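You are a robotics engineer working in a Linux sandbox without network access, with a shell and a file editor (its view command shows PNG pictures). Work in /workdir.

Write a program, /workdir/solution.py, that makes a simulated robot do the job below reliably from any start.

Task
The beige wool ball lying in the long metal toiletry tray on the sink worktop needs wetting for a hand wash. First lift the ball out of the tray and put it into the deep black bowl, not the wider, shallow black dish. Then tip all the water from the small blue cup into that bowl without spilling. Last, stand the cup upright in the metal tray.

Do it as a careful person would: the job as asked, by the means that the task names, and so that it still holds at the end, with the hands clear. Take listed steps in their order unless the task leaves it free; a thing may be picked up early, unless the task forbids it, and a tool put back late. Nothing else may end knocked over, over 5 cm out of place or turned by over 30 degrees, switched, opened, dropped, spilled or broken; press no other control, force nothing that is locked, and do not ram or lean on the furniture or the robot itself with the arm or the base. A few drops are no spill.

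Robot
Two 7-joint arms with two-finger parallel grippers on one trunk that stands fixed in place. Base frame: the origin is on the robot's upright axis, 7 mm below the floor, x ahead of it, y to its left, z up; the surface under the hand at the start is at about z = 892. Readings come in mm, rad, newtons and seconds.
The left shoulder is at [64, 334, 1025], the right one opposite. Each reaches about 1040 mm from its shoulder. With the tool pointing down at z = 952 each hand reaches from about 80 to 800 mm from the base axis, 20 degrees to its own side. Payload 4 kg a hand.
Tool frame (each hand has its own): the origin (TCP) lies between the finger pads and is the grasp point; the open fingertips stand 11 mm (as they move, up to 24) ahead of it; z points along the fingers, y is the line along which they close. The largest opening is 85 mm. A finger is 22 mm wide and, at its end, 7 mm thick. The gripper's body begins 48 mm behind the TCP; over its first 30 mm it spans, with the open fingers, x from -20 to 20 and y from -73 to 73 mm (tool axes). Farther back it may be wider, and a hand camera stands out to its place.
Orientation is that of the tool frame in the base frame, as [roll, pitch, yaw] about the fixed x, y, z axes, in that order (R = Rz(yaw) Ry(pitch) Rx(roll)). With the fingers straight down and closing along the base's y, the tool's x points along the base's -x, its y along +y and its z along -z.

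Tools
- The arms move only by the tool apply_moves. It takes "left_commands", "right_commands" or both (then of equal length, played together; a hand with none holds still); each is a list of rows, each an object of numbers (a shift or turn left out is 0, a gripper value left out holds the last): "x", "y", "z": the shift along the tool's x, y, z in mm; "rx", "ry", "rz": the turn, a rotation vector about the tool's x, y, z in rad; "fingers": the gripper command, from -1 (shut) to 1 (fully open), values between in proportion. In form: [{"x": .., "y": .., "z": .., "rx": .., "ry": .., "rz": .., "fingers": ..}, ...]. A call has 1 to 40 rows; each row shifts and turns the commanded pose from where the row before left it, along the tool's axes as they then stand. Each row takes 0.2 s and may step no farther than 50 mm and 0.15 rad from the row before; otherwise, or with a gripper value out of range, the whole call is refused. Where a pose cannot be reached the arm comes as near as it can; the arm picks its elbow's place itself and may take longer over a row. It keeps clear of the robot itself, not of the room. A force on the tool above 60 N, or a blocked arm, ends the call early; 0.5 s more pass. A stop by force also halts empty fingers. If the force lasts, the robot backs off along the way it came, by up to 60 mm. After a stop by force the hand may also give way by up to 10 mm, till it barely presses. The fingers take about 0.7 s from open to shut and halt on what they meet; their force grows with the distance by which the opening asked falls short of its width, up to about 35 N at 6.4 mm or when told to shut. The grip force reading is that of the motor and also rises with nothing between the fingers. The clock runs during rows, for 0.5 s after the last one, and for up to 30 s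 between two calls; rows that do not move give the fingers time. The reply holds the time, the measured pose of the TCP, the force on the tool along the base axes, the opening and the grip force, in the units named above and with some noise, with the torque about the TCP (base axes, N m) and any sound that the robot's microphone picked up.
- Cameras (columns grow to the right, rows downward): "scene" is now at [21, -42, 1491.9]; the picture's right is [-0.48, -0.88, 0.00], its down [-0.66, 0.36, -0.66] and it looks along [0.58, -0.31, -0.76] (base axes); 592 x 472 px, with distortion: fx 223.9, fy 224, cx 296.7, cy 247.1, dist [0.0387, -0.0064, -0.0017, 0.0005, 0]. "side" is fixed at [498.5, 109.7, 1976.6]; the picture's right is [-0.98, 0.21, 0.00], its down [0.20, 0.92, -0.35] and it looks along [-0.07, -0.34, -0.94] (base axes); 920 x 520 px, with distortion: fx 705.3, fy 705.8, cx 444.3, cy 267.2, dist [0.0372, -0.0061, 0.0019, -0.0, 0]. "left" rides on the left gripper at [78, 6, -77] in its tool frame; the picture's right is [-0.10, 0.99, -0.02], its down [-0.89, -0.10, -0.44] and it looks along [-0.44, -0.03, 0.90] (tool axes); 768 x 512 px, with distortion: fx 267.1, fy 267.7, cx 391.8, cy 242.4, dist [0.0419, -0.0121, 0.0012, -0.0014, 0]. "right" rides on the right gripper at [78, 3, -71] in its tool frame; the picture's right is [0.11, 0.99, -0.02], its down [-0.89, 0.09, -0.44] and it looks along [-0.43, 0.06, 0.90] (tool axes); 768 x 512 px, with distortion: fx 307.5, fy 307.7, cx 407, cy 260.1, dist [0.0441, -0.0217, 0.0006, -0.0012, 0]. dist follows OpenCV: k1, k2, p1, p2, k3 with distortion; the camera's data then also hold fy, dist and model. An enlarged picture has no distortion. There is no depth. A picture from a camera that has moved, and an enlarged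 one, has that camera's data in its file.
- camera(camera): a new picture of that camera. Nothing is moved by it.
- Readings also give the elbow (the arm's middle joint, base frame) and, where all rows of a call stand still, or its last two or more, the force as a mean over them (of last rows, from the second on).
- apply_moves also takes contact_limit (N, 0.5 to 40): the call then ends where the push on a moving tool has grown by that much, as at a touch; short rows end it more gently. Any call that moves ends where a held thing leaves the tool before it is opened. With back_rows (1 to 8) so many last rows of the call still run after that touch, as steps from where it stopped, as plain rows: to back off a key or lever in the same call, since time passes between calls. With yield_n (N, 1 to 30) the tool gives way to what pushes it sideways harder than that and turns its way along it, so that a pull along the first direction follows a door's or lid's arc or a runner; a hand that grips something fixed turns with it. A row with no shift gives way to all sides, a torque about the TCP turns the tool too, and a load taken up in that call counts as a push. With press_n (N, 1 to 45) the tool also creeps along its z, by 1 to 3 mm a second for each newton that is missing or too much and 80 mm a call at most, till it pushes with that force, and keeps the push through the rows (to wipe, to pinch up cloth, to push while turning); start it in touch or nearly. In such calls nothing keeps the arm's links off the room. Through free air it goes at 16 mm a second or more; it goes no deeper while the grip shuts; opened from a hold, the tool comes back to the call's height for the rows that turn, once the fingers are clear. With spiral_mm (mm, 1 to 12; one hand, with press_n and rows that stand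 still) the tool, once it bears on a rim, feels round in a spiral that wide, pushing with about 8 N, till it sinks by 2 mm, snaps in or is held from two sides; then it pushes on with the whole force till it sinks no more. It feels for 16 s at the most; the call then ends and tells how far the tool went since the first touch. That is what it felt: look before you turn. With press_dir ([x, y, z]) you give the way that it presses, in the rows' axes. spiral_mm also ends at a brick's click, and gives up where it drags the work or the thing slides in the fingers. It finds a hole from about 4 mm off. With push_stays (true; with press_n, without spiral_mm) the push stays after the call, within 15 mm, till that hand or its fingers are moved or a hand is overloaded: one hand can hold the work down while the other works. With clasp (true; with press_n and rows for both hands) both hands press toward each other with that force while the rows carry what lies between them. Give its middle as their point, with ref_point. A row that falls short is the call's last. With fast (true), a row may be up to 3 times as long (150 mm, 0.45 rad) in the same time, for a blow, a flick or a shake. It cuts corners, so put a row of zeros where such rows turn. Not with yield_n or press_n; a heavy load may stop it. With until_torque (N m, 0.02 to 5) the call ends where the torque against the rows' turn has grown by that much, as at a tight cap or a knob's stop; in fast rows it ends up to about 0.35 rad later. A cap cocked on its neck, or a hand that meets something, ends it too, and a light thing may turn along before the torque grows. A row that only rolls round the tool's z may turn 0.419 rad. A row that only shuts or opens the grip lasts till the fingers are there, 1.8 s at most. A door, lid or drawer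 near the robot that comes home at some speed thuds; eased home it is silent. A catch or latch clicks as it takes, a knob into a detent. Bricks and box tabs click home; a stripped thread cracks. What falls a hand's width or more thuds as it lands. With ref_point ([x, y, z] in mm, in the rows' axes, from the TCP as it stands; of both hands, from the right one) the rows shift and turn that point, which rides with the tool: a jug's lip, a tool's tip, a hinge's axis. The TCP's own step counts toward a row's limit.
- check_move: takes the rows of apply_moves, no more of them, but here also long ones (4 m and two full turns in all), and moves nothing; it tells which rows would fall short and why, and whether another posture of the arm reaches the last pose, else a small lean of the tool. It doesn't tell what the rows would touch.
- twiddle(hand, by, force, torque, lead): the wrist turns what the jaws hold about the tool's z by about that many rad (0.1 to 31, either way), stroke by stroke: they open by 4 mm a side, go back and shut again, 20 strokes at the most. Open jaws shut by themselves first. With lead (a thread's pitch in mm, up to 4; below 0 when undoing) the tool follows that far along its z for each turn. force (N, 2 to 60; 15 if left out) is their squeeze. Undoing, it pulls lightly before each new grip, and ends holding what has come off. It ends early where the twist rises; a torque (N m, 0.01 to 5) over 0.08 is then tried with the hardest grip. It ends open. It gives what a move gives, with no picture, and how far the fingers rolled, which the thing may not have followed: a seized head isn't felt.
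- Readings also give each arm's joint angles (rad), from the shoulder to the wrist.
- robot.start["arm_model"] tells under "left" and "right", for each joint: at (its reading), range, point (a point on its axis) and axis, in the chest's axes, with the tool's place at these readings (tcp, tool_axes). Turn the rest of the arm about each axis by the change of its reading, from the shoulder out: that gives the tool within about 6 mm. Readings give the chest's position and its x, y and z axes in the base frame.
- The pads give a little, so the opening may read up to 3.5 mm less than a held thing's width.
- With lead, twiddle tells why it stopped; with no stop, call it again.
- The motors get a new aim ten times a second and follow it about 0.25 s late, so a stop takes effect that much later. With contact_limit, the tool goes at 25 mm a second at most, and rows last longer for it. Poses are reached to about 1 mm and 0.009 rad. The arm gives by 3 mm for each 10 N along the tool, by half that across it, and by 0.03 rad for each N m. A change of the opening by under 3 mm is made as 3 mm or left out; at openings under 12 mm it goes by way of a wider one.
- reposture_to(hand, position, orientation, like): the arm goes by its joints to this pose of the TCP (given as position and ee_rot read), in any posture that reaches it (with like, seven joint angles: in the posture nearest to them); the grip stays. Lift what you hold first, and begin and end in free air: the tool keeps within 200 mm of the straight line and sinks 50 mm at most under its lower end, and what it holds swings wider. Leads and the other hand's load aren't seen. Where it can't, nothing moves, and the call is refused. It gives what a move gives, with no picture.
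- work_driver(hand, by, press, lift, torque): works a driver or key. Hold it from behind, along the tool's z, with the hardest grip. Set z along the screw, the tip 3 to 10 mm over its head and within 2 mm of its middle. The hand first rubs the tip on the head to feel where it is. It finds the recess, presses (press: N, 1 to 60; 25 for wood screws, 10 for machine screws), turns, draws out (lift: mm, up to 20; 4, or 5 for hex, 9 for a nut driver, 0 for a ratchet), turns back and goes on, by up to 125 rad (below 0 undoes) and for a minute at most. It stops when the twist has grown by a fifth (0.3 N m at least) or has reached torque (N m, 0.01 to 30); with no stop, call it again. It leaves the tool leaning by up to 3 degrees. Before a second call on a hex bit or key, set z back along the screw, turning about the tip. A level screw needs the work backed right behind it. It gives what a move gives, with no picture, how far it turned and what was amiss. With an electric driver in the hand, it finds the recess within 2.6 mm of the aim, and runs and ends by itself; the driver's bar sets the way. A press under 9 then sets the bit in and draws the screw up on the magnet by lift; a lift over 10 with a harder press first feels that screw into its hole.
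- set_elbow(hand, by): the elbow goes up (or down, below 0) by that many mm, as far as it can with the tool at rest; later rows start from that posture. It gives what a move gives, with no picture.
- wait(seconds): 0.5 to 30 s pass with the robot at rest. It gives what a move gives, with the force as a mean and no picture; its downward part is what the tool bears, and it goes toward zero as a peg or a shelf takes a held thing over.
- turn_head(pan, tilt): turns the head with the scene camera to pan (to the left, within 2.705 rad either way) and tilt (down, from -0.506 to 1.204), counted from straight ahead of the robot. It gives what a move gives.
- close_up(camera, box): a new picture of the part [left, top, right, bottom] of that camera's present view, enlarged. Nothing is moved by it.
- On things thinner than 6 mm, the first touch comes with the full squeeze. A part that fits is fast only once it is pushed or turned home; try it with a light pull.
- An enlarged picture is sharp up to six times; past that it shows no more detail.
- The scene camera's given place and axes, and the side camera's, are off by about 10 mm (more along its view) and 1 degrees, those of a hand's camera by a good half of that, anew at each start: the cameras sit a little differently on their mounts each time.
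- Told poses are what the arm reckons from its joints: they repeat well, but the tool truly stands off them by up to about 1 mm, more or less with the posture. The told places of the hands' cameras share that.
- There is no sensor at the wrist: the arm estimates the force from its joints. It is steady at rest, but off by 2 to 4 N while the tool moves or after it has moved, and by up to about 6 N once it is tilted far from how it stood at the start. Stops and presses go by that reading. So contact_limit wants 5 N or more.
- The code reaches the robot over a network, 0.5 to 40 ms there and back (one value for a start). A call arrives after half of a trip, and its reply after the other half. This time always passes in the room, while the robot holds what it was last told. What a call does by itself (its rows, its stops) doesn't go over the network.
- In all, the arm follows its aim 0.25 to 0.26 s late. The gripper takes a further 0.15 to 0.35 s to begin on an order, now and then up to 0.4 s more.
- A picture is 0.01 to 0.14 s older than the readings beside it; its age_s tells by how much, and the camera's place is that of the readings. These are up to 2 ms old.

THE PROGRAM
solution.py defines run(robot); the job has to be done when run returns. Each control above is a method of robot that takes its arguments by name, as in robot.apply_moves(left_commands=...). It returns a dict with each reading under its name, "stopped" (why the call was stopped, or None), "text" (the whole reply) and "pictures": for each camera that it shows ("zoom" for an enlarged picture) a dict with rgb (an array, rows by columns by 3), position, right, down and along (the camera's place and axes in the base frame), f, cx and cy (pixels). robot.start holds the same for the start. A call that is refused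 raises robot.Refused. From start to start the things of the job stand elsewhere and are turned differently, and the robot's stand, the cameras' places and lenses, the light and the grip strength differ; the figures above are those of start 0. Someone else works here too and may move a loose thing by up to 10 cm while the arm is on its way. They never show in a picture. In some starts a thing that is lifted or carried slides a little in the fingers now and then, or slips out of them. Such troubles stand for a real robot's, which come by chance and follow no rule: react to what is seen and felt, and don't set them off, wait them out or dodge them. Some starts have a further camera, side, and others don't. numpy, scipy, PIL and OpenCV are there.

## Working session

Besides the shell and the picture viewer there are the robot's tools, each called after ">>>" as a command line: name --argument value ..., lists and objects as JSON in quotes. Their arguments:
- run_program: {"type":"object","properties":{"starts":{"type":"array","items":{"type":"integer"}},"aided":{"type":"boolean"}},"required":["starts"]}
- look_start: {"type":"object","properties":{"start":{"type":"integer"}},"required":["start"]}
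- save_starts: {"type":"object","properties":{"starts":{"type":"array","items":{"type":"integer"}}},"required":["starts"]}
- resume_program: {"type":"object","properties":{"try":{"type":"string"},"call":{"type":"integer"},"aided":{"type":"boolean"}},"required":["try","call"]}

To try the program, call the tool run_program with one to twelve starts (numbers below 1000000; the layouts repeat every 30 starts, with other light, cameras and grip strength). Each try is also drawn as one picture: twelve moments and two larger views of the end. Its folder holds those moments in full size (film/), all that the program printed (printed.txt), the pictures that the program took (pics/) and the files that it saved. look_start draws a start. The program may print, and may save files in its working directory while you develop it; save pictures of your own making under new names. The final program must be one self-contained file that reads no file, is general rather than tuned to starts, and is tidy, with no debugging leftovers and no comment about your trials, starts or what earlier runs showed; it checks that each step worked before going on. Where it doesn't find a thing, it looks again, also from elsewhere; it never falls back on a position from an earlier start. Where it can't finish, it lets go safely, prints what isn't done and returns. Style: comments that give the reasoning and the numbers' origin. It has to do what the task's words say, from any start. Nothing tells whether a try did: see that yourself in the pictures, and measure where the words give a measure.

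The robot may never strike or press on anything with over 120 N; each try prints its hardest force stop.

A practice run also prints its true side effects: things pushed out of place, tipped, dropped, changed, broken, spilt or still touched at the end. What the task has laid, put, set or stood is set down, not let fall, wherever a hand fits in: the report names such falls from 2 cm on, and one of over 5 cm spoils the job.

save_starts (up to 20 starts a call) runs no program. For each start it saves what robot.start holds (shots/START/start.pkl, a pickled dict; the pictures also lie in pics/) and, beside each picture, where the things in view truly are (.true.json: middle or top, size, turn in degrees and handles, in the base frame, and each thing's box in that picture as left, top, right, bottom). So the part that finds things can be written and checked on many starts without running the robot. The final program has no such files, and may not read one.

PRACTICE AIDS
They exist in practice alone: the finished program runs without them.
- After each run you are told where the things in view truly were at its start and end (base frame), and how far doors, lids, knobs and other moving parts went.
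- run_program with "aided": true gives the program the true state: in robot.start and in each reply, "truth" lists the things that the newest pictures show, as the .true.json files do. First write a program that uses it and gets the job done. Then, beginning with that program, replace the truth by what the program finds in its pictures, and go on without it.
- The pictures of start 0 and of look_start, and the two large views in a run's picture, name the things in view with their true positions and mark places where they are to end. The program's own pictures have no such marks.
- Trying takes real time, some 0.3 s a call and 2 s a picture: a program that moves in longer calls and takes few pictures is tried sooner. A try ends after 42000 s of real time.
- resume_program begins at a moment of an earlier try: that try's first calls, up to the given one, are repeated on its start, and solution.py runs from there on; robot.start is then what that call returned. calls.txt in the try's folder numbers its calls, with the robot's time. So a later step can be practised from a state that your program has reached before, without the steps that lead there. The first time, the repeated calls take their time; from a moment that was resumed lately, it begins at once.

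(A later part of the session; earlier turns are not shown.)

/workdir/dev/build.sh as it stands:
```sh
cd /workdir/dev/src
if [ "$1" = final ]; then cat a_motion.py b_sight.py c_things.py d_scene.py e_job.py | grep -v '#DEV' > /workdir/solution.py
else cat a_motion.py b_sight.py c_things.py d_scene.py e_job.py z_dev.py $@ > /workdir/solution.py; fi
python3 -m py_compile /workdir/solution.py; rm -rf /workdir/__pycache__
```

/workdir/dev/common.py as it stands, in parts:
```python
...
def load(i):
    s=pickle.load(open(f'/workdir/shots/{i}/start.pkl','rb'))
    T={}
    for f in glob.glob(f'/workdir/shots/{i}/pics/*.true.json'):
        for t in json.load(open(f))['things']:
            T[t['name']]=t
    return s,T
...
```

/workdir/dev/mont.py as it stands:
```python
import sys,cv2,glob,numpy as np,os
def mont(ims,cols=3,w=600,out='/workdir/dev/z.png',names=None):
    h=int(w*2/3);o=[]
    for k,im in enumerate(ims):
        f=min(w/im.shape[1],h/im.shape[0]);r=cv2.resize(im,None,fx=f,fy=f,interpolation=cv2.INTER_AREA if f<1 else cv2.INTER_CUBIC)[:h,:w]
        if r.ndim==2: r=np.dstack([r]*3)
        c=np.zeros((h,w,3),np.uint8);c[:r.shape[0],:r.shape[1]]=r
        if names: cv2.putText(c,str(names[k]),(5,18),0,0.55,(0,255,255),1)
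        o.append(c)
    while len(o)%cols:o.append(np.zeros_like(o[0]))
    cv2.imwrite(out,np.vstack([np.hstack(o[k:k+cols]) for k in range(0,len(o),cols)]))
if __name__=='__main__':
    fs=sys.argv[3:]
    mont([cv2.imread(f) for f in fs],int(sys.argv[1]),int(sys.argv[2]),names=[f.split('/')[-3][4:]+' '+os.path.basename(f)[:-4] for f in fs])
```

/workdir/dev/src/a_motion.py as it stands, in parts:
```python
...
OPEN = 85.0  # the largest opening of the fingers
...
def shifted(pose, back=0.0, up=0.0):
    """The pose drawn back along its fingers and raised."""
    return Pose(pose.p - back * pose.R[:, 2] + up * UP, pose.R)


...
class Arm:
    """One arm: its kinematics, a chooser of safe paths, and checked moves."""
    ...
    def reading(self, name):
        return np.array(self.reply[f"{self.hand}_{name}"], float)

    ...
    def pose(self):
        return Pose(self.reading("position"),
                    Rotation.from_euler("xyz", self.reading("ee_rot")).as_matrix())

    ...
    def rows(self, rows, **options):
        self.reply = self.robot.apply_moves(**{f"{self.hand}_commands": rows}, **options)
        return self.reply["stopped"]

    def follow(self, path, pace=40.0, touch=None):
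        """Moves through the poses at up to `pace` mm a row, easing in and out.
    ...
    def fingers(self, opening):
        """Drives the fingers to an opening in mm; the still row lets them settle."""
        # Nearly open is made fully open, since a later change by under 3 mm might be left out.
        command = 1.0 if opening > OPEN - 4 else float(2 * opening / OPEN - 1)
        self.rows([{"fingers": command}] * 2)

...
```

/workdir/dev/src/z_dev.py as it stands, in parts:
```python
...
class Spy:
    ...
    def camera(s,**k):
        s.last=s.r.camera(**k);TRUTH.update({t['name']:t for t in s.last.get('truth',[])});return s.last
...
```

>>> run_program --starts '[301,303,306,309,310,313,315,318,319,314]'

```text
start 301: the program ran to its end; ended at 129 s after 70 calls; force stops 0; side effects: none; picture: runs/037_start301/film.png
truly, at the start (base frame, mm): wool dryer ball middle [813.0, -235.0, 907.0], turned 124.0 degrees; black bowl middle [443.0, -380.0, 912.0], turned -114.0 degrees; detergent cup middle [291.0, -191.0, 886.0], turned -20.0 degrees; silver tray middle [804.0, -325.0, 879.0], turned 178.0 degrees; hair dryer cord middle [338.0, -379.0, 895.0]; hair dryer switch middle [635.0, -392.0, 1439.0], slid to 0.0 (shut 0.0, open 23.0)
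truly, at the end (base frame, mm): wool dryer ball middle [439.0, -405.0, 909.0], turned 70.0 degrees; black bowl middle [443.0, -380.0, 912.0], turned -114.0 degrees; detergent cup middle [806.0, -257.0, 890.0], turned 27.0 degrees; silver tray middle [804.0, -325.0, 879.0], turned 178.0 degrees; faucet spout middle [797.0, 109.0, 969.0], turned to 0.0 degrees (shut -40.0, open 40.0); hair dryer middle [672.0, -385.0, 1435.0], turned 159.0 degrees; hair dryer switch middle [635.0, -392.0, 1439.0], slid to 0.0 (shut 0.0, open 23.0); hair dryer stand middle [660.0, -394.0, 1144.0], turned 177.0 degrees; cold tap middle [851.0, 52.0, 911.0], turned to 0.0 degrees (shut 0.0, open 120.0); hair oil bottle middle [795.0, -353.0, 940.0], turned -112.0 degrees
truly, parts that move: hair dryer switch slides from 0 (shut) to 23 (open) mm: 0 at the start, 0 to 0 on the way, 0 at the end; faucet spout turns from -40 (shut) to 40 (open) degrees: 0 at the start, 0 to 0 on the way, 0 at the end; cold tap turns from 0 (shut) to 120 (open) degrees: 0 at the start, 0 to 0 on the way, 0 at the end; hot tap turns from 0 (shut) to 120 (open) degrees: 0 at the start, 0 to 0 on the way, 0 at the end; hair drawer slides from 0 (shut) to 357 (open) mm: 0 at the start, 0 to 0 on the way, 0 at the end; washing machine power button slides from 0 (shut) to 4 (open) mm: -0 at the start, -0 to -0 on the way, -0 at the end
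The job is done.

start 303: the program ran to its end; ended at 245 s after 152 calls; force stops 0; side effects: wool dryer ball was dropped, not set down; wool dryer ball was let fall 9 cm into its place; picture: runs/037_start303/film.png
truly, at the start (base frame, mm): wool dryer ball middle [899.0, -170.0, 988.0], turned 29.0 degrees; black bowl middle [539.0, -401.0, 993.0], turned 171.0 degrees; detergent cup middle [553.0, -196.0, 965.0], turned -2.0 degrees; silver tray middle [901.0, -246.0, 958.0], turned -175.0 degrees; hair dryer cord middle [412.0, -377.0, 975.0]; hair drawer middle [506.0, -298.0, 814.0], slid to 0.0 (shut 0.0, open 384.0); hair dryer stand middle [757.0, -343.0, 1242.0], turned -175.0 degrees
truly, at the end (base frame, mm): wool dryer ball middle [877.0, -176.0, 989.0], turned 33.0 degrees; black bowl middle [539.0, -401.0, 993.0], turned 171.0 degrees; detergent cup middle [553.0, -196.0, 965.0], turned -2.0 degrees; silver tray middle [902.0, -245.0, 958.0], turned -175.0 degrees; hair oil bottle middle [896.0, -277.0, 1027.0], turned -105.0 degrees; hand cream tube middle [916.0, -337.0, 1055.0], turned -120.0 degrees; hair dryer stand middle [757.0, -343.0, 1242.0], turned -175.0 degrees; cold tap middle [892.0, 160.0, 992.0], turned to 0.0 degrees (shut 0.0, open 120.0); faucet spout middle [826.0, 212.0, 1054.0], turned to 0.0 degrees (shut -40.0, open 40.0)
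truly, parts that move: hair drawer slides from 0 (shut) to 384 (open) mm: 0 at the start, 0 to 0 on the way, 0 at the end; faucet spout turns from -40 (shut) to 40 (open) degrees: 0 at the start, 0 to 0 on the way, 0 at the end; cold tap turns from 0 (shut) to 120 (open) degrees: 0 at the start, 0 to 0 on the way, 0 at the end; hot tap turns from 0 (shut) to 120 (open) degrees: 0 at the start, 0 to 0 on the way, 0 at the end; hair dryer switch slides from 0 (shut) to 25 (open) mm: 0 at the start, 0 to 0 on the way, 0 at the end
Trouble: a move was stopped: stopped in row 6 (right hand): the held thing left the tool; the commanded pose is now the measured one
Trouble: a move was stopped: stopped in row 3 (right hand): the held thing left the tool; the commanded pose is now the measured one
Trouble: a move was stopped: stopped in row 6 (right hand): the held thing left the tool; the commanded pose is now the measured one
Trouble: a move was stopped: stopped in row 8 (right hand): the held thing left the tool; the commanded pose is now the measured one
Trouble: a move was stopped: stopped in row 5 (right hand): the held thing left the tool; the commanded pose is now the measured one
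Trouble: a move was stopped: stopped in row 6 (right hand): the held thing left the tool; the commanded pose is now the measured one
Not done: put the ball into the bowl, tip the water into the bowl, stand the cup in the tray, take the hand away

start 306: the program ran to its end; ended at 133 s after 70 calls; force stops 0; side effects: none; picture: runs/037_start306/film.png
truly, at the start (base frame, mm): wool dryer ball middle [937.0, -70.0, 1014.0], turned 0.0 degrees; black bowl middle [575.0, -333.0, 1019.0], turned 15.0 degrees; detergent cup middle [398.0, -146.0, 990.0], turned -118.0 degrees; silver tray middle [946.0, -166.0, 984.0], turned -171.0 degrees; hair dryer cord middle [452.0, -302.0, 1000.0]; hair drawer middle [546.0, -220.0, 836.0], slid to 0.0 (shut 0.0, open 393.0); hair dryer stand middle [804.0, -262.0, 1274.0], turned -174.0 degrees
truly, at the end (base frame, mm): wool dryer ball middle [558.0, -339.0, 1016.0], turned -58.0 degrees; black bowl middle [575.0, -333.0, 1019.0], turned 15.0 degrees; detergent cup middle [934.0, -93.0, 995.0], turned -83.0 degrees; silver tray middle [946.0, -166.0, 984.0], turned -171.0 degrees; hair dryer stand middle [804.0, -262.0, 1274.0], turned -174.0 degrees; hair dryer cord middle [452.0, -302.0, 1000.0]; hair drawer middle [546.0, -220.0, 836.0], slid to 0.0 (shut 0.0, open 393.0); hair oil bottle middle [943.0, -199.0, 1051.0], turned -101.0 degrees; hand cream tube middle [967.0, -259.0, 1073.0], turned -116.0 degrees
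truly, parts that move: hair drawer slides from 0 (shut) to 393 (open) mm: 0 at the start, 0 to 0 on the way, 0 at the end; cold tap turns from 0 (shut) to 120 (open) degrees: 0 at the start, 0 to 0 on the way, 0 at the end; faucet spout turns from -40 (shut) to 40 (open) degrees: 0 at the start, 0 to 0 on the way, 0 at the end; washing machine power button slides from 0 (shut) to 4 (open) mm: -0 at the start, -0 to -0 on the way, -0 at the end
The job is done.

start 309: the program ran to its end; ended at 125 s after 70 calls; force stops 0; side effects: none; picture: runs/037_start309/film.png
truly, at the start (base frame, mm): wool dryer ball middle [885.0, -240.0, 1033.0], turned -24.0 degrees; black bowl middle [555.0, -244.0, 1038.0], turned 173.0 degrees; detergent cup middle [378.0, -170.0, 1009.0], turned 104.0 degrees; silver tray middle [887.0, -321.0, 1002.0], turned 173.0 degrees; hair dryer cord middle [353.0, -370.0, 1022.0]; hair drawer middle [469.0, -290.0, 850.0], slid to 0.0 (shut 0.0, open 404.0); hair dryer stand middle [717.0, -390.0, 1300.0], turned 173.0 degrees
truly, at the end (base frame, mm): wool dryer ball middle [557.0, -281.0, 1035.0], turned -60.0 degrees; black bowl middle [555.0, -244.0, 1038.0], turned 173.0 degrees; detergent cup middle [892.0, -246.0, 1013.0], turned 114.0 degrees; silver tray middle [887.0, -321.0, 1002.0], turned 173.0 degrees; hair dryer stand middle [717.0, -390.0, 1300.0], turned 173.0 degrees; faucet spout middle [908.0, 167.0, 1103.0], turned to 0.0 degrees (shut -40.0, open 40.0); hair oil bottle middle [875.0, -352.0, 1074.0], turned -117.0 degrees; hair dryer cord middle [353.0, -366.0, 1021.0]; hair drawer middle [469.0, -290.0, 850.0], slid to 0.0 (shut 0.0, open 404.0); cold tap middle [965.0,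 99.0, 1037.0], turned to 0.0 degrees (shut 0.0, open 120.0)
truly, parts that move: hair drawer slides from 0 (shut) to 404 (open) mm: 0 at the start, 0 to 0 on the way, 0 at the end; faucet spout turns from -40 (shut) to 40 (open) degrees: 0 at the start, 0 to 0 on the way, 0 at the end; cold tap turns from 0 (shut) to 120 (open) degrees: 0 at the start, 0 to 0 on the way, 0 at the end
The job is done.

start 310: the program ran to its end; ended at 128 s after 70 calls; force stops 0; side effects: none; picture: runs/037_start310/film.png
truly, at the start (base frame, mm): wool dryer ball middle [750.0, -256.0, 888.0], turned -63.0 degrees; black bowl middle [403.0, -346.0, 892.0], turned 69.0 degrees; detergent cup middle [236.0, -272.0, 867.0], turned 35.0 degrees; silver tray middle [749.0, -323.0, 861.0], turned 178.0 degrees; hair dryer cord middle [300.0, -369.0, 876.0]; hair dryer middle [623.0, -376.0, 1397.0], turned 159.0 degrees; faucet spout middle [746.0, 100.0, 947.0], turned to 0.0 degrees (shut -40.0, open 40.0); hair dryer stand middle [611.0, -384.0, 1116.0], turned 177.0 degrees
truly, at the end (base frame, mm): wool dryer ball middle [396.0, -356.0, 889.0], turned -122.0 degrees; black bowl middle [403.0, -346.0, 892.0], turned 69.0 degrees; detergent cup middle [750.0, -257.0, 871.0], turned 104.0 degrees; silver tray middle [749.0, -323.0, 861.0], turned 178.0 degrees; hair dryer middle [623.0, -376.0, 1397.0], turned 159.0 degrees; faucet spout middle [746.0, 100.0, 947.0], turned to 0.0 degrees (shut -40.0, open 40.0); cold tap middle [798.0, 45.0, 892.0], turned to 0.0 degrees (shut 0.0, open 120.0); hair dryer stand middle [611.0, -384.0, 1116.0], turned 177.0 degrees; hair oil bottle middle [741.0, -350.0, 928.0], turned -112.0 degrees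; hot tap middle [805.0, 159.0, 892.0], turned to 0.0 degrees (shut 0.0, open 120.0)
truly, parts that move: faucet spout turns from -40 (shut) to 40 (open) degrees: 0 at the start, 0 to 0 on the way, 0 at the end; cold tap turns from 0 (shut) to 120 (open) degrees: 0 at the start, 0 to 0 on the way, 0 at the end; hot tap turns from 0 (shut) to 120 (open) degrees: 0 at the start, 0 to 0 on the way, 0 at the end; hair drawer slides from 0 (shut) to 345 (open) mm: 0 at the start, 0 to 0 on the way, 0 at the end; washing machine power button slides from 0 (shut) to 4 (open) mm: -0 at the start, -0 to -0 on the way, -0 at the end
The job is done.

start 313: the program ran to its end; ended at 153 s after 83 calls; force stops 0; side effects: none; picture: runs/037_start313/film.png
truly, at the start (base frame, mm): wool dryer ball middle [780.0, -111.0, 924.0], turned -11.0 degrees; black bowl middle [457.0, -203.0, 928.0], turned -90.0 degrees; detergent cup middle [272.0, -229.0, 902.0], turned 30.0 degrees; silver tray middle [801.0, -182.0, 895.0], turned -175.0 degrees; hair dryer cord middle [338.0, -308.0, 911.0]; hair dryer switch middle [638.0, -281.0, 1462.0], slid to 0.0 (shut 0.0, open 23.0); hair dryer stand middle [663.0, -280.0, 1163.0], turned -176.0 degrees; hair dryer middle [674.0, -269.0, 1457.0], turned 167.0 degrees; faucet spout middle [734.0, 242.0, 986.0], turned to 0.0 degrees (shut -40.0, open 40.0)
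truly, at the end (base frame, mm): wool dryer ball middle [455.0, -231.0, 925.0], turned -66.0 degrees; black bowl middle [457.0, -203.0, 928.0], turned -90.0 degrees; detergent cup middle [792.0, -111.0, 906.0], turned 83.0 degrees; silver tray middle [801.0, -182.0, 895.0], turned -175.0 degrees; hair dryer stand middle [663.0, -280.0, 1163.0], turned -176.0 degrees; hair dryer middle [674.0, -269.0, 1457.0], turned 167.0 degrees; hair dryer switch middle [638.0, -281.0, 1462.0], slid to 0.0 (shut 0.0, open 23.0); hair oil bottle middle [796.0, -212.0, 961.0], turned -105.0 degrees; hand cream tube middle [814.0, -268.0, 975.0], turned -120.0 degrees; faucet spout middle [734.0, 242.0, 986.0], turned to 0.0 degrees (shut -40.0, open 40.0); cold tap middle [795.0, 193.0, 927.0], turned to 0.0 degrees (shut 0.0, open 120.0)
truly, parts that move: hair dryer switch slides from 0 (shut) to 23 (open) mm: 0 at the start, 0 to 0 on the way, 0 at the end; faucet spout turns from -40 (shut) to 40 (open) degrees: 0 at the start, 0 to 0 on the way, 0 at the end; cold tap turns from 0 (shut) to 120 (open) degrees: 0 at the start, 0 to 0 on the way, 0 at the end; hot tap turns from 0 (shut) to 120 (open) degrees: 0 at the start, 0 to 0 on the way, 0 at the end; hair drawer slides from 0 (shut) to 361 (open) mm: 0 at the start, 0 to 0 on the way, 0 at the end
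Trouble: a move was stopped: stopped in row 4 (right hand): the held thing left the tool; the commanded pose is now the measured one
The job is done.

start 315: the program ran to its end; ended at 130 s after 70 calls; force stops 0; side effects: none; picture: runs/037_start315/film.png
truly, at the start (base frame, mm): wool dryer ball middle [788.0, -221.0, 894.0], turned -164.0 degrees; black bowl middle [434.0, -328.0, 898.0], turned -23.0 degrees; detergent cup middle [364.0, -160.0, 873.0], turned -98.0 degrees; silver tray middle [801.0, -299.0, 866.0], turned 178.0 degrees; hair dryer cord middle [342.0, -359.0, 881.0]; hair dryer switch middle [634.0, -369.0, 1415.0], slid to 0.0 (shut 0.0, open 22.0); hair dryer stand middle [659.0, -370.0, 1126.0], turned 177.0 degrees; hair dryer middle [671.0, -361.0, 1411.0], turned 160.0 degrees; washing machine power button middle [603.0, -703.0, 994.0], slid to -0.0 (shut 0.0, open 4.0); faucet spout middle [788.0, 124.0, 954.0], turned to 0.0 degrees (shut -40.0, open 40.0); curling iron middle [553.0, -760.0, 1394.0], turned 178.0 degrees
truly, at the end (base frame, mm): wool dryer ball middle [426.0, -355.0, 894.0], turned 151.0 degrees; black bowl middle [434.0, -328.0, 898.0], turned -23.0 degrees; detergent cup middle [804.0, -233.0, 876.0], turned -63.0 degrees; silver tray middle [801.0, -299.0, 866.0], turned 178.0 degrees; hair dryer middle [671.0, -361.0, 1411.0], turned 160.0 degrees; hair dryer switch middle [634.0, -369.0, 1415.0], slid to 0.0 (shut 0.0, open 22.0); faucet spout middle [788.0, 124.0, 954.0], turned to 0.0 degrees (shut -40.0, open 40.0); hair dryer stand middle [659.0, -370.0, 1126.0], turned 177.0 degrees; cold tap middle [842.0, 69.0, 897.0], turned to 0.0 degrees (shut 0.0, open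 120.0); hair oil bottle middle [793.0, -327.0, 930.0], turned -112.0 degrees
truly, parts that move: hair dryer switch slides from 0 (shut) to 22 (open) mm: 0 at the start, 0 to 0 on the way, 0 at the end; washing machine power button slides from 0 (shut) to 4 (open) mm: -0 at the start, -0 to -0 on the way, -0 at the end; faucet spout turns from -40 (shut) to 40 (open) degrees: 0 at the start, 0 to 0 on the way, 0 at the end; cold tap turns from 0 (shut) to 120 (open) degrees: 0 at the start, 0 to 0 on the way, 0 at the end; hot tap turns from 0 (shut) to 120 (open) degrees: 0 at the start, 0 to 0 on the way, 0 at the end; hair drawer slides from 0 (shut) to 351 (open) mm: 0 at the start, 0 to 0 on the way, 0 at the end
The job is done.

start 318: the program ran to its end; ended at 129 s after 70 calls; force stops 0; side effects: none; picture: runs/037_start318/film.png
truly, at the start (base frame, mm): wool dryer ball middle [917.0, -224.0, 1023.0], turned 146.0 degrees; black bowl middle [504.0, -391.0, 1028.0], turned -117.0 degrees; detergent cup middle [398.0, -176.0, 999.0], turned 152.0 degrees; silver tray middle [916.0, -324.0, 992.0], turned 179.0 degrees; hair dryer cord middle [391.0, -401.0, 1009.0]; hair drawer middle [499.0, -331.0, 841.0], slid to 0.0 (shut 0.0, open 402.0); hair dryer stand middle [754.0, -407.0, 1289.0], turned 178.0 degrees
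truly, at the end (base frame, mm): wool dryer ball middle [499.0, -419.0, 1024.0], turned 83.0 degrees; black bowl middle [504.0, -391.0, 1028.0], turned -117.0 degrees; detergent cup middle [918.0, -248.0, 1003.0], turned 152.0 degrees; silver tray middle [916.0, -324.0, 992.0], turned 179.0 degrees; faucet spout middle [892.0, 162.0, 1092.0], turned to 0.0 degrees (shut -40.0, open 40.0); hair dryer stand middle [754.0, -407.0, 1289.0], turned 178.0 degrees; hair dryer cord middle [391.0, -401.0, 1009.0]; cold tap middle [955.0, 100.0, 1028.0], turned to 0.0 degrees (shut 0.0, open 120.0); hair oil bottle middle [907.0, -355.0, 1062.0], turned -111.0 degrees
truly, parts that move: hair drawer slides from 0 (shut) to 402 (open) mm: 0 at the start, 0 to 0 on the way, 0 at the end; faucet spout turns from -40 (shut) to 40 (open) degrees: 0 at the start, 0 to 0 on the way, 0 at the end; cold tap turns from 0 (shut) to 120 (open) degrees: 0 at the start, 0 to 0 on the way, 0 at the end; washing machine power button slides from 0 (shut) to 4 (open) mm: -0 at the start, -0 to -0 on the way, -0 at the end; hot tap turns from 0 (shut) to 120 (open) degrees: 0 at the start, 0 to 0 on the way, 0 at the end
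The job is done.

start 319: the program ran to its end; ended at 133 s after 70 calls; force stops 0; side effects: none; picture: runs/037_start319/film.png
truly, at the start (base frame, mm): wool dryer ball middle [773.0, -155.0, 902.0], turned -18.0 degrees; black bowl middle [456.0, -240.0, 906.0], turned 9.0 degrees; detergent cup middle [292.0, -272.0, 880.0], turned -171.0 degrees; silver tray middle [792.0, -245.0, 874.0], turned -176.0 degrees; hair dryer cord middle [339.0, -350.0, 889.0]; hair dryer switch middle [631.0, -334.0, 1425.0], slid to 0.0 (shut 0.0, open 23.0); faucet spout middle [742.0, 172.0, 962.0], turned to 0.0 degrees (shut -40.0, open 40.0); hair dryer stand middle [656.0, -333.0, 1134.0], turned -178.0 degrees; hair dryer middle [667.0, -323.0, 1421.0], turned 165.0 degrees
truly, at the end (base frame, mm): wool dryer ball middle [449.0, -264.0, 902.0], turned -93.0 degrees; black bowl middle [456.0, -240.0, 906.0], turned 9.0 degrees; detergent cup middle [787.0, -176.0, 884.0], turned -121.0 degrees; silver tray middle [792.0, -245.0, 874.0], turned -176.0 degrees; hair dryer middle [667.0, -323.0, 1421.0], turned 165.0 degrees; hair dryer switch middle [631.0, -334.0, 1425.0], slid to 0.0 (shut 0.0, open 23.0); hair dryer stand middle [656.0, -333.0, 1134.0], turned -178.0 degrees; faucet spout middle [742.0, 172.0, 962.0], turned to 0.0 degrees (shut -40.0, open 40.0); hair oil bottle middle [787.0, -274.0, 940.0], turned -106.0 degrees; cold tap middle [800.0, 122.0, 905.0], turned to 0.0 degrees (shut 0.0, open 120.0); hand cream tube middle [803.0, -329.0, 961.0], turned -121.0 degrees
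truly, parts that move: hair dryer switch slides from 0 (shut) to 23 (open) mm: 0 at the start, 0 to 0 on the way, 0 at the end; faucet spout turns from -40 (shut) to 40 (open) degrees: 0 at the start, 0 to 0 on the way, 0 at the end; cold tap turns from 0 (shut) to 120 (open) degrees: 0 at the start, 0 to 0 on the way, 0 at the end; hot tap turns from 0 (shut) to 120 (open) degrees: 0 at the start, 0 to 0 on the way, 0 at the end; hair drawer slides from 0 (shut) to 352 (open) mm: 0 at the start, 0 to 0 on the way, 0 at the end
The job is done.

start 314: the program ran to its end; ended at 146 s after 85 calls; force stops 0; side effects: none; picture: runs/037_start314/film.png
truly, at the start (base frame, mm): wool dryer ball middle [771.0, -218.0, 916.0], turned -47.0 degrees; black bowl middle [483.0, -275.0, 920.0], turned -178.0 degrees; detergent cup middle [268.0, -203.0, 894.0], turned -161.0 degrees; silver tray middle [786.0, -297.0, 888.0], turned -178.0 degrees; hair dryer cord middle [322.0, -398.0, 903.0]; hair dryer stand middle [646.0, -381.0, 1154.0], turned -178.0 degrees; faucet spout middle [736.0, 136.0, 978.0], turned to 0.0 degrees (shut -40.0, open 40.0); hair dryer middle [658.0, -371.0, 1447.0], turned 165.0 degrees
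truly, at the end (base frame, mm): wool dryer ball middle [474.0, -303.0, 917.0], turned -123.0 degrees; black bowl middle [483.0, -275.0, 920.0], turned -178.0 degrees; detergent cup middle [782.0, -225.0, 898.0], turned -107.0 degrees; silver tray middle [787.0, -297.0, 888.0], turned -178.0 degrees; faucet spout middle [736.0, 136.0, 978.0], turned to 0.0 degrees (shut -40.0, open 40.0); hair dryer middle [658.0, -371.0, 1447.0], turned 165.0 degrees; cold tap middle [796.0, 84.0, 920.0], turned to 0.0 degrees (shut 0.0, open 120.0); hair dryer stand middle [646.0, -381.0, 1154.0], turned -178.0 degrees; hair oil bottle middle [780.0, -326.0, 951.0], turned -108.0 degrees; hand cream tube middle [796.0, -383.0, 968.0], turned -123.0 degrees; hot tap middle [791.0, 203.0, 920.0], turned to 0.0 degrees (shut 0.0, open 120.0)
truly, parts that move: faucet spout turns from -40 (shut) to 40 (open) degrees: 0 at the start, 0 to 0 on the way, 0 at the end; cold tap turns from 0 (shut) to 120 (open) degrees: 0 at the start, 0 to 0 on the way, 0 at the end; hot tap turns from 0 (shut) to 120 (open) degrees: 0 at the start, 0 to 0 on the way, 0 at the end; hair drawer slides from 0 (shut) to 360 (open) mm: 0 at the start, 0 to 0 on the way, 0 at the end
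Trouble: the cup has slid down in the fingers
The job is done.
```

```bash
cd /workdir/runs/037_start303; cat calls.txt | sed -n 20,75p | tr '\n' ';'; ls pics | grep png | tr '\n' ' '; echo; grep -h "move_ball.approach\|move_ball.mind" ../02[7-9]*/log.txt ../03[0-6]*/log.txt | awk '{print $5,$6}' | sort -k2 -n | awk 'NR%4==1' | tr '\n' ';'; echo; grep -c "left the tool" ../0[0-3]*/printed.txt | grep -v ":0"; cat ../037_start313/calls.txt | sed -n 20,45p | tr '\n' ';'
```

```text
20 47.6 s set_elbow;21 50.8 s apply_moves;22 50.8 s camera;23 52.5 s apply_moves;24 52.5 s camera;25 56.3 s apply_moves;26 57.7 s apply_moves;27 59.2 s apply_moves;28 60.8 s apply_moves;29 62.1 s apply_moves;30 64.2 s apply_moves;31 65.2 s apply_moves;32 65.2 s camera;33 66.2 s set_elbow;34 67.6 s apply_moves;35 67.7 s camera;36 69.4 s apply_moves;37 69.4 s camera;38 73.3 s apply_moves;39 75.7 s apply_moves;40 76.6 s apply_moves;41 78.6 s apply_moves;42 79.7 s apply_moves;43 82.2 s apply_moves;44 83.1 s apply_moves;45 84.0 s set_elbow;46 88.1 s apply_moves;47 88.1 s camera;48 90.3 s apply_moves;49 90.3 s camera;50 92.3 s apply_moves;51 92.4 s camera;52 94.9 s apply_moves;53 95.0 s camera;54 97.1 s apply_moves;55 97.2 s camera;56 99.2 s apply_moves;57 99.2 s camera;58 101.6 s apply_moves;59 101.6 s camera;60 103.5 s set_elbow;61 106.4 s apply_moves;62 106.5 s camera;63 108.4 s apply_moves;64 108.5 s camera;65 112.7 s apply_moves;66 114.0 s apply_moves;67 115.7 s apply_moves;68 117.3 s apply_moves;69 118.8 s apply_moves;70 121.3 s apply_moves;71 122.2 s apply_moves;72 123.0 s set_elbow;73 127.2 s apply_moves;74 127.2 s camera;75 129.4 s apply_moves;000_left.png 000_right.png 000_scene.png 000_side.png 009_right.png 011_right.png 014_right.png 016_right.png 018_right.png 021_right.png 023_right.png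 027_right.png 029_right.png 039_right.png 043_right.png 045_right.png 058_right.png 061_right.png 063_right.png 065_right.png 068_right.png 070_right.png 072_right.png 076_right.png 078_right.png 091_right.png 093_right.png 095_right.png 098_right.png 100_right.png 102_right.png 104_right.png 108_right.png 110_right.png 122_right.png 124_right.png 127_right.png 129_right.png 131_right.png 133_right.png 136_right.png 139_right.png 141_right.png 153_right.png 155_right.png 157_right.png 160_right.png 162_right.png 164_right.png 166_right.png 170_right.png 172_right.png 
55.3 3.1;55.2 3.4;50.7 3.9;50.4 4.1;50.8 4.2;52.4 4.3;55.1 4.4;49.9 4.6;50.0 4.9;50.1 5.1;49.6 5.3;50.4 6.1;
../013_start3/printed.txt:2
../014_start13/printed.txt:1
../020_start36/printed.txt:1
../023_start0/printed.txt:1
../023_start6/printed.txt:1
../026_start13/printed.txt:1
../026_start36/printed.txt:1
../026_start8/printed.txt:1
../027_start4/printed.txt:1
../034_start60/printed.txt:1
../037_start303/printed.txt:6
../037_start313/printed.txt:1
20 46.6 s set_elbow;21 49.1 s apply_moves;22 49.2 s camera;23 50.9 s apply_moves;24 50.9 s camera;25 54.7 s apply_moves;26 57.6 s apply_moves;27 58.7 s apply_moves;28 60.2 s apply_moves;29 61.5 s apply_moves;30 63.9 s apply_moves;31 65.0 s apply_moves;32 65.0 s camera;33 65.9 s set_elbow;34 67.7 s apply_moves;35 67.7 s camera;36 69.4 s apply_moves;37 69.4 s camera;38 73.3 s apply_moves;39 75.7 s apply_moves;40 77.4 s apply_moves;41 79.5 s apply_moves;42 83.4 s apply_moves;43 83.4 s camera;44 85.7 s apply_moves;45 85.7 s camera;
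```

View /workdir/runs/037_start303/film.png

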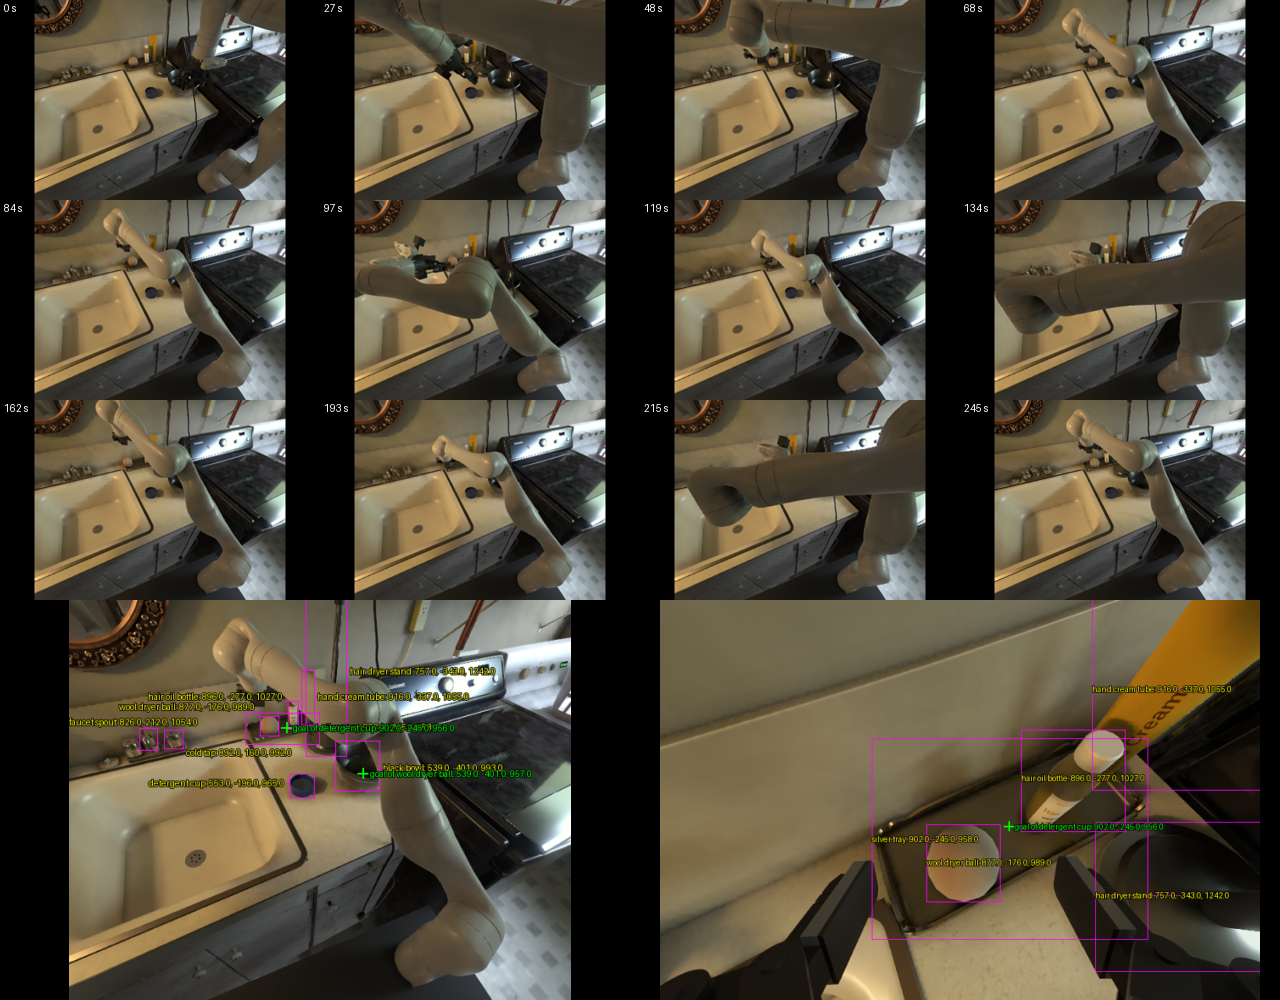

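```bash
cd /workdir/dev; grep -n -i "squeez\|fingers(" src/aided[123].py | head -20; for r in 002_start0 003_start0 013_start3; do echo == $r; head -c 1500 ../runs/$r/printed.txt; done
cat > src/griptest.py <<'E'


def run(robot):
    class R:
        start=dict(robot.start,arm_model=pickle.load(open('/workdir/shots/3/start.pkl','rb'))['arm_model']) if 'arm_model' not in robot.start else robot.start
        def __getattr__(s,n): return getattr(robot,n)
    arm=Arm(R(),'right',robot.start);home=arm.pose
    def rep(tag):
        r=robot.camera(camera='right');b=[t for t in r['truth'] if t['name']=='wool dryer ball']
        print(tag,'w',arm.reading('width'),'f',arm.reading('finger_force'),'F',arm.reading('contact_force'),b and ((b[0]['centre']-arm.pose.p)@arm.pose.R).round(1),b and b[0]['size'])
    rep('open')
    for w in (53,47,41):
        arm.fingers(w);rep(f'shut {w}')
        try:
            arm.follow([shifted(home,up=15)],10);rep(' up')
            for k in range(2): arm.rows([{}]*10);rep(' wait')
        except Trouble as e: print(e)
        arm.follow([home],10);arm.fingers(OPEN);rep('open')
E
bash build.sh griptest.py
```

```text
src/aided1.py:50:    arm.fingers(2*rb-18);look('ball_grip')
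src/aided1.py:63:    arm.fingers(2*rb+10)
src/aided1.py:64:    arm.follow(path[3:0:-1],20);look('ball_done');arm.fingers(OPEN)
src/aided1.py:78:    arm.fingers(2*rc-7);look('cup_grip')
src/aided1.py:117:    arm.fingers(OPEN)
src/aided2.py:10:    except Trouble as e: print('TROUBLE',e);j.look('trouble');j.arm.fingers(OPEN);j.arm.follow([shifted(j.arm.pose,40,60)]);j.look('trouble2')
src/aided2.py:85:            arm.fingers(2*rb-18);look('ball_grip')
src/aided2.py:92:                print('T',e);look('lost');look('lostscene','scene');arm.fingers(OPEN);arm.follow([shifted(arm.pose,40,40)]);look('lost2');look('lostscene','scene');continue
src/aided2.py:95:            arm.fingers(2*rb+8)
src/aided2.py:96:            arm.follow(path[3:0:-1],20);look('ball_done');arm.fingers(OPEN)
src/aided2.py:108:            arm.fingers(2*rc-9);look('cup_grip')
src/aided2.py:114:            arm.fingers(OPEN);arm.follow(path[1:2]);look('cup_again')
src/aided2.py:157:        arm.fingers(OPEN)
src/aided3.py:12:    except Trouble as e: print('TROUBLE',e);j.look('trouble');j.arm.fingers(OPEN);j.arm.follow([shifted(j.arm.pose,40,60)]);j.look('trouble2')
src/aided3.py:88:            arm.fingers(2*rb-18);look('ball_grip')
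src/aided3.py:95:                print('T',e);look('lost');look('lostscene','scene');arm.fingers(OPEN);arm.follow([shifted(arm.pose,40,40)]);look('lost2');look('lostscene','scene');continue
src/aided3.py:98:            arm.fingers(2*rb+8)
src/aided3.py:99:            arm.follow(path[3:0:-1],20);look('ball_done');arm.fingers(OPEN)
src/aided3.py:111:            arm.fingers(2*rc-9);look('cup_grip')
src/aided3.py:117:            arm.fingers(OPEN);arm.follow(path[1:2]);look('cup_again')
== 002_start0
['stopped', 'text', 'time', 'left_position', 'left_ee_rot', 'left_contact_force', 'left_wrist_torque', 'left_width', 'left_finger_force', 'left_joint angles', 'left_elbow', 'right_position', 'right_ee_rot', 'right_contact_force', 'right_wrist_torque', 'right_width', 'right_finger_force', 'right_joint angles', 'right_elbow', 'chest position', 'chest axes', 'head pan, tilt', 'truth', 'pictures', 'arm_model']
[{'name': 'wool dryer ball', 'centre': [801.0, -220.0, 928.0], 'size': [67.0, 67.0, 66.0], 'yaw': -75.0, 'tilt': 0, 'foot_top_z': [895.0, 961.0]}, {'name': 'black bowl', 'centre': [416.0, -239.0, 933.0], 'size': [185.0, 175.0, 83.0], 'yaw': 94.0, 'tilt': 0, 'foot_top_z': [892.0, 974.0]}, {'name': 'detergent cup', 'centre': [262.0, -272.0, 907.0], 'size': [69.0, 66.0, 30.0], 'yaw': 138.0, 'tilt': 0, 'foot_top_z': [892.0, 922.0]}, {'name': 'silver tray', 'centre': [796.0, -310.0, 900.0], 'size': [108.0, 279.0, 17.0], 'yaw': 178.0, 'tilt': 0, 'foot_top_z': [892.0, 909.0]}, {'name': 'hair dryer cord', 'centre': [325.0, -371.0, 916.0], 'corners': [[599.0, -455.0, 1382.0], [599.0, -455.0, 1382.0], [203.0, -333.0, 846.0], [203.0, -343.0, 395.0]], 'top_z': 1382.0}, {'name': 'hair dryer switch', 'centre': [624.0, -381.0, 1464.0], 'handles': [[622.0, -380.0, 1464.0]], 'moves': 'slides',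 'axis': [-0.39, -0.59, -0.71], 'now': 0.0, 'shut_open': [0.0, 23.0]}, {'name': 'hair dryer stand', 'centre': [649.0, -382.0, 1166.0], 'size': [161.0, 215.0, 550.0], 'yaw': 177.0, 'tilt': 0, 'foot_top_== 003_start0
== 013_start3
T a move was stopped: stopped in row 5 (right hand): the held thing left the tool; the commanded pose is now the measured one right joints allow a turn about the tool's z of: [2.269, -4.014]
chest position: [0.1, -0.1, 1024.7]
chest axes: [[1.0, 0.0, 0.0], [0.0, 1.0, 0.0], [0.0, 0.0, 1.0]]
head pan, tilt: [-0.642, 0.712]
stopped in row 5 (right hand): the held thing left the tool; the commanded pose is now the measured one
lost    moved wool dryer ball [901.0, -171.0, 989.0] [903.0, -165.0, 988.0] tilt 0 rel [-27.2  -5.5  54. ]
ball_done    moved wool dryer ball [555.0, -427.0, 990.0] [557.0, -430.0, 990.0] tilt 30 rel [ 44.9  -0.8 155.4]
ball off [ 18. -29. -47.]
fall wall free [-45.  -5.  37.  17.]
touch True [1.29 0.27 1.86]
t 121.1head: cannot open '../runs/003_start0/printed.txt' for reading: No such file or directory
```

>>> resume_program --try "037_start303" --call 25 --aided true

```text
start 303: the program ran to its end; ended at 94 s after 34 calls; force stops 1, the hardest at 60 N; side effects: wool dryer ball is still touched; picture: runs/038_start303/film.png
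truly, at the start (base frame, mm): wool dryer ball middle [899.0, -170.0, 988.0], turned 29.0 degrees; black bowl middle [539.0, -401.0, 993.0], turned 171.0 degrees; detergent cup middle [553.0, -196.0, 965.0], turned -2.0 degrees; silver tray middle [901.0, -246.0, 958.0], turned -175.0 degrees; hair dryer cord middle [412.0, -377.0, 975.0]; hair drawer middle [506.0, -298.0, 814.0], slid to 0.0 (shut 0.0, open 384.0); hair dryer stand middle [757.0, -343.0, 1242.0], turned -175.0 degrees
truly, at the end (base frame, mm): wool dryer ball middle [913.0, -176.0, 988.0], turned 36.0 degrees; black bowl middle [539.0, -401.0, 993.0], turned 171.0 degrees; detergent cup middle [553.0, -196.0, 965.0], turned -2.0 degrees; silver tray middle [903.0, -246.0, 958.0], turned -175.0 degrees; hair oil bottle middle [897.0, -277.0, 1027.0], turned -105.0 degrees; hand cream tube middle [916.0, -337.0, 1055.0], turned -120.0 degrees; hair dryer stand middle [757.0, -343.0, 1242.0], turned -175.0 degrees; cold tap middle [892.0, 160.0, 992.0], turned to 0.0 degrees (shut 0.0, open 120.0); faucet spout middle [826.0, 212.0, 1054.0], turned to 0.0 degrees (shut -40.0, open 40.0); hair drawer middle [506.0, -298.0, 814.0], slid to 0.0 (shut 0.0, open 384.0)
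truly, parts that move: hair drawer slides from 0 (shut) to 384 (open) mm: 0 at the start, 0 to 0 on the way, 0 at the end; faucet spout turns from -40 (shut) to 40 (open) degrees: 0 at the start, 0 to 0 on the way, 0 at the end; cold tap turns from 0 (shut) to 120 (open) degrees: 0 at the start, 0 to 0 on the way, 0 at the end; hot tap turns from 0 (shut) to 120 (open) degrees: 0 at the start, 0 to 0 on the way, 0 at the end
open w 85.2 f 0.1 F [2.5 0.7 0.2] [-0.5  0.6 -0.4] [71.0, 71.0, 70.0]
shut 53 w 49.5 f 14.3 F [1.4 0.  2.5] [-0.7  0.1  5.1] [71.0, 71.0, 70.0]
 up w 54.0 f 10.6 F [-0.3 -1.   1.6] [-6.4 -0.2 11.3] [71.0, 71.0, 70.0]
 wait w 61.2 f 0.0 F [1.  1.5 1.2] [-2.7 -0.1 11.2] [71.0, 71.0, 70.0]
 wait w 55.5 f 4.5 F [2.1 1.3 1. ] [-2.6 -0.  13.6] [71.0, 71.0, 70.0]
open w 84.8 f 0.2 F [1.4 2.3 1.4] [-2.4 -0.5 12.3] [71.0, 71.0, 70.0]
shut 47 w 52.0 f 12.8 F [0.1 1.5 4.7] [-2.  -0.3 17.3] [71.0, 71.0, 70.0]
 up w 50.0 f 11.8 F [-0.6  1.2 12.2] [-2.8 -0.3 17.7] [71.0, 71.0, 70.0]
 wait w 50.0 f 11.2 F [-2.3  1.3 12.3] [-2.5 -0.1 17.6] [71.0, 71.0, 70.0]
 wait w 50.0 f 11.4 F [-1.9  1.4 12. ] [-2.6 -0.  17.5] [71.0, 71.0, 70.0]
open w 85.2 f 0.1 F [-0.6  0.8  2.4] [-0.1 -0.1 15.1] [71.0, 71.0, 70.0]
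shut 41 w 48.5 f 18.8 F [-0.7  0.8  4.1] [ 0.1 -0.4 20. ] [71.0, 71.0, 70.0]
 up w 46.5 f 17.1 F [-0.7  2.7 21.2] [ 0.5 -0.5 20.1] [71.0, 71.0, 70.0]
 wait w 46.5 f 17.2 F [-1.   2.4 21.6] [ 0.7  0.3 20.1] [71.0, 71.0, 70.0]
 wait w 46.5 f 17.2 F [-0.2  2.3 20.6] [ 0.8  0.2 20. ] [71.0, 71.0, 70.0]
open w 78.0 f 2.2 F [ 2.9 -0.2 -0.6] [19.7 -0.2  2.8] [71.0, 71.0, 70.0]
```

```bash
cd /workdir/dev; python3 mont.py 4 480 $(ls ../runs/038_start303/pics/*_right.png | tail -16); cat ../runs/038_start303/calls.txt | tail -36 | tr '\n' ';'
```

```text
24 52.5 s camera;25 56.3 s apply_moves;26 56.4 s camera;27 58.4 s apply_moves;28 58.5 s camera;29 60.7 s apply_moves;30 60.8 s camera;31 64.1 s apply_moves;32 64.1 s camera;33 66.6 s apply_moves;34 66.7 s camera;35 68.7 s apply_moves;36 70.7 s apply_moves;37 70.7 s camera;38 72.0 s apply_moves;39 72.1 s camera;40 73.4 s apply_moves;41 73.4 s camera;42 76.0 s apply_moves;43 76.0 s camera;44 78.5 s apply_moves;45 78.6 s camera;46 80.1 s apply_moves;47 82.3 s apply_moves;48 82.3 s camera;49 83.7 s apply_moves;50 83.7 s camera;51 85.6 s apply_moves;52 85.6 s camera;53 88.1 s apply_moves;54 88.2 s camera;55 90.7 s apply_moves;56 90.7 s camera;57 93.0 s apply_moves;58 94.1 s apply_moves;59 94.1 s camera;
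```

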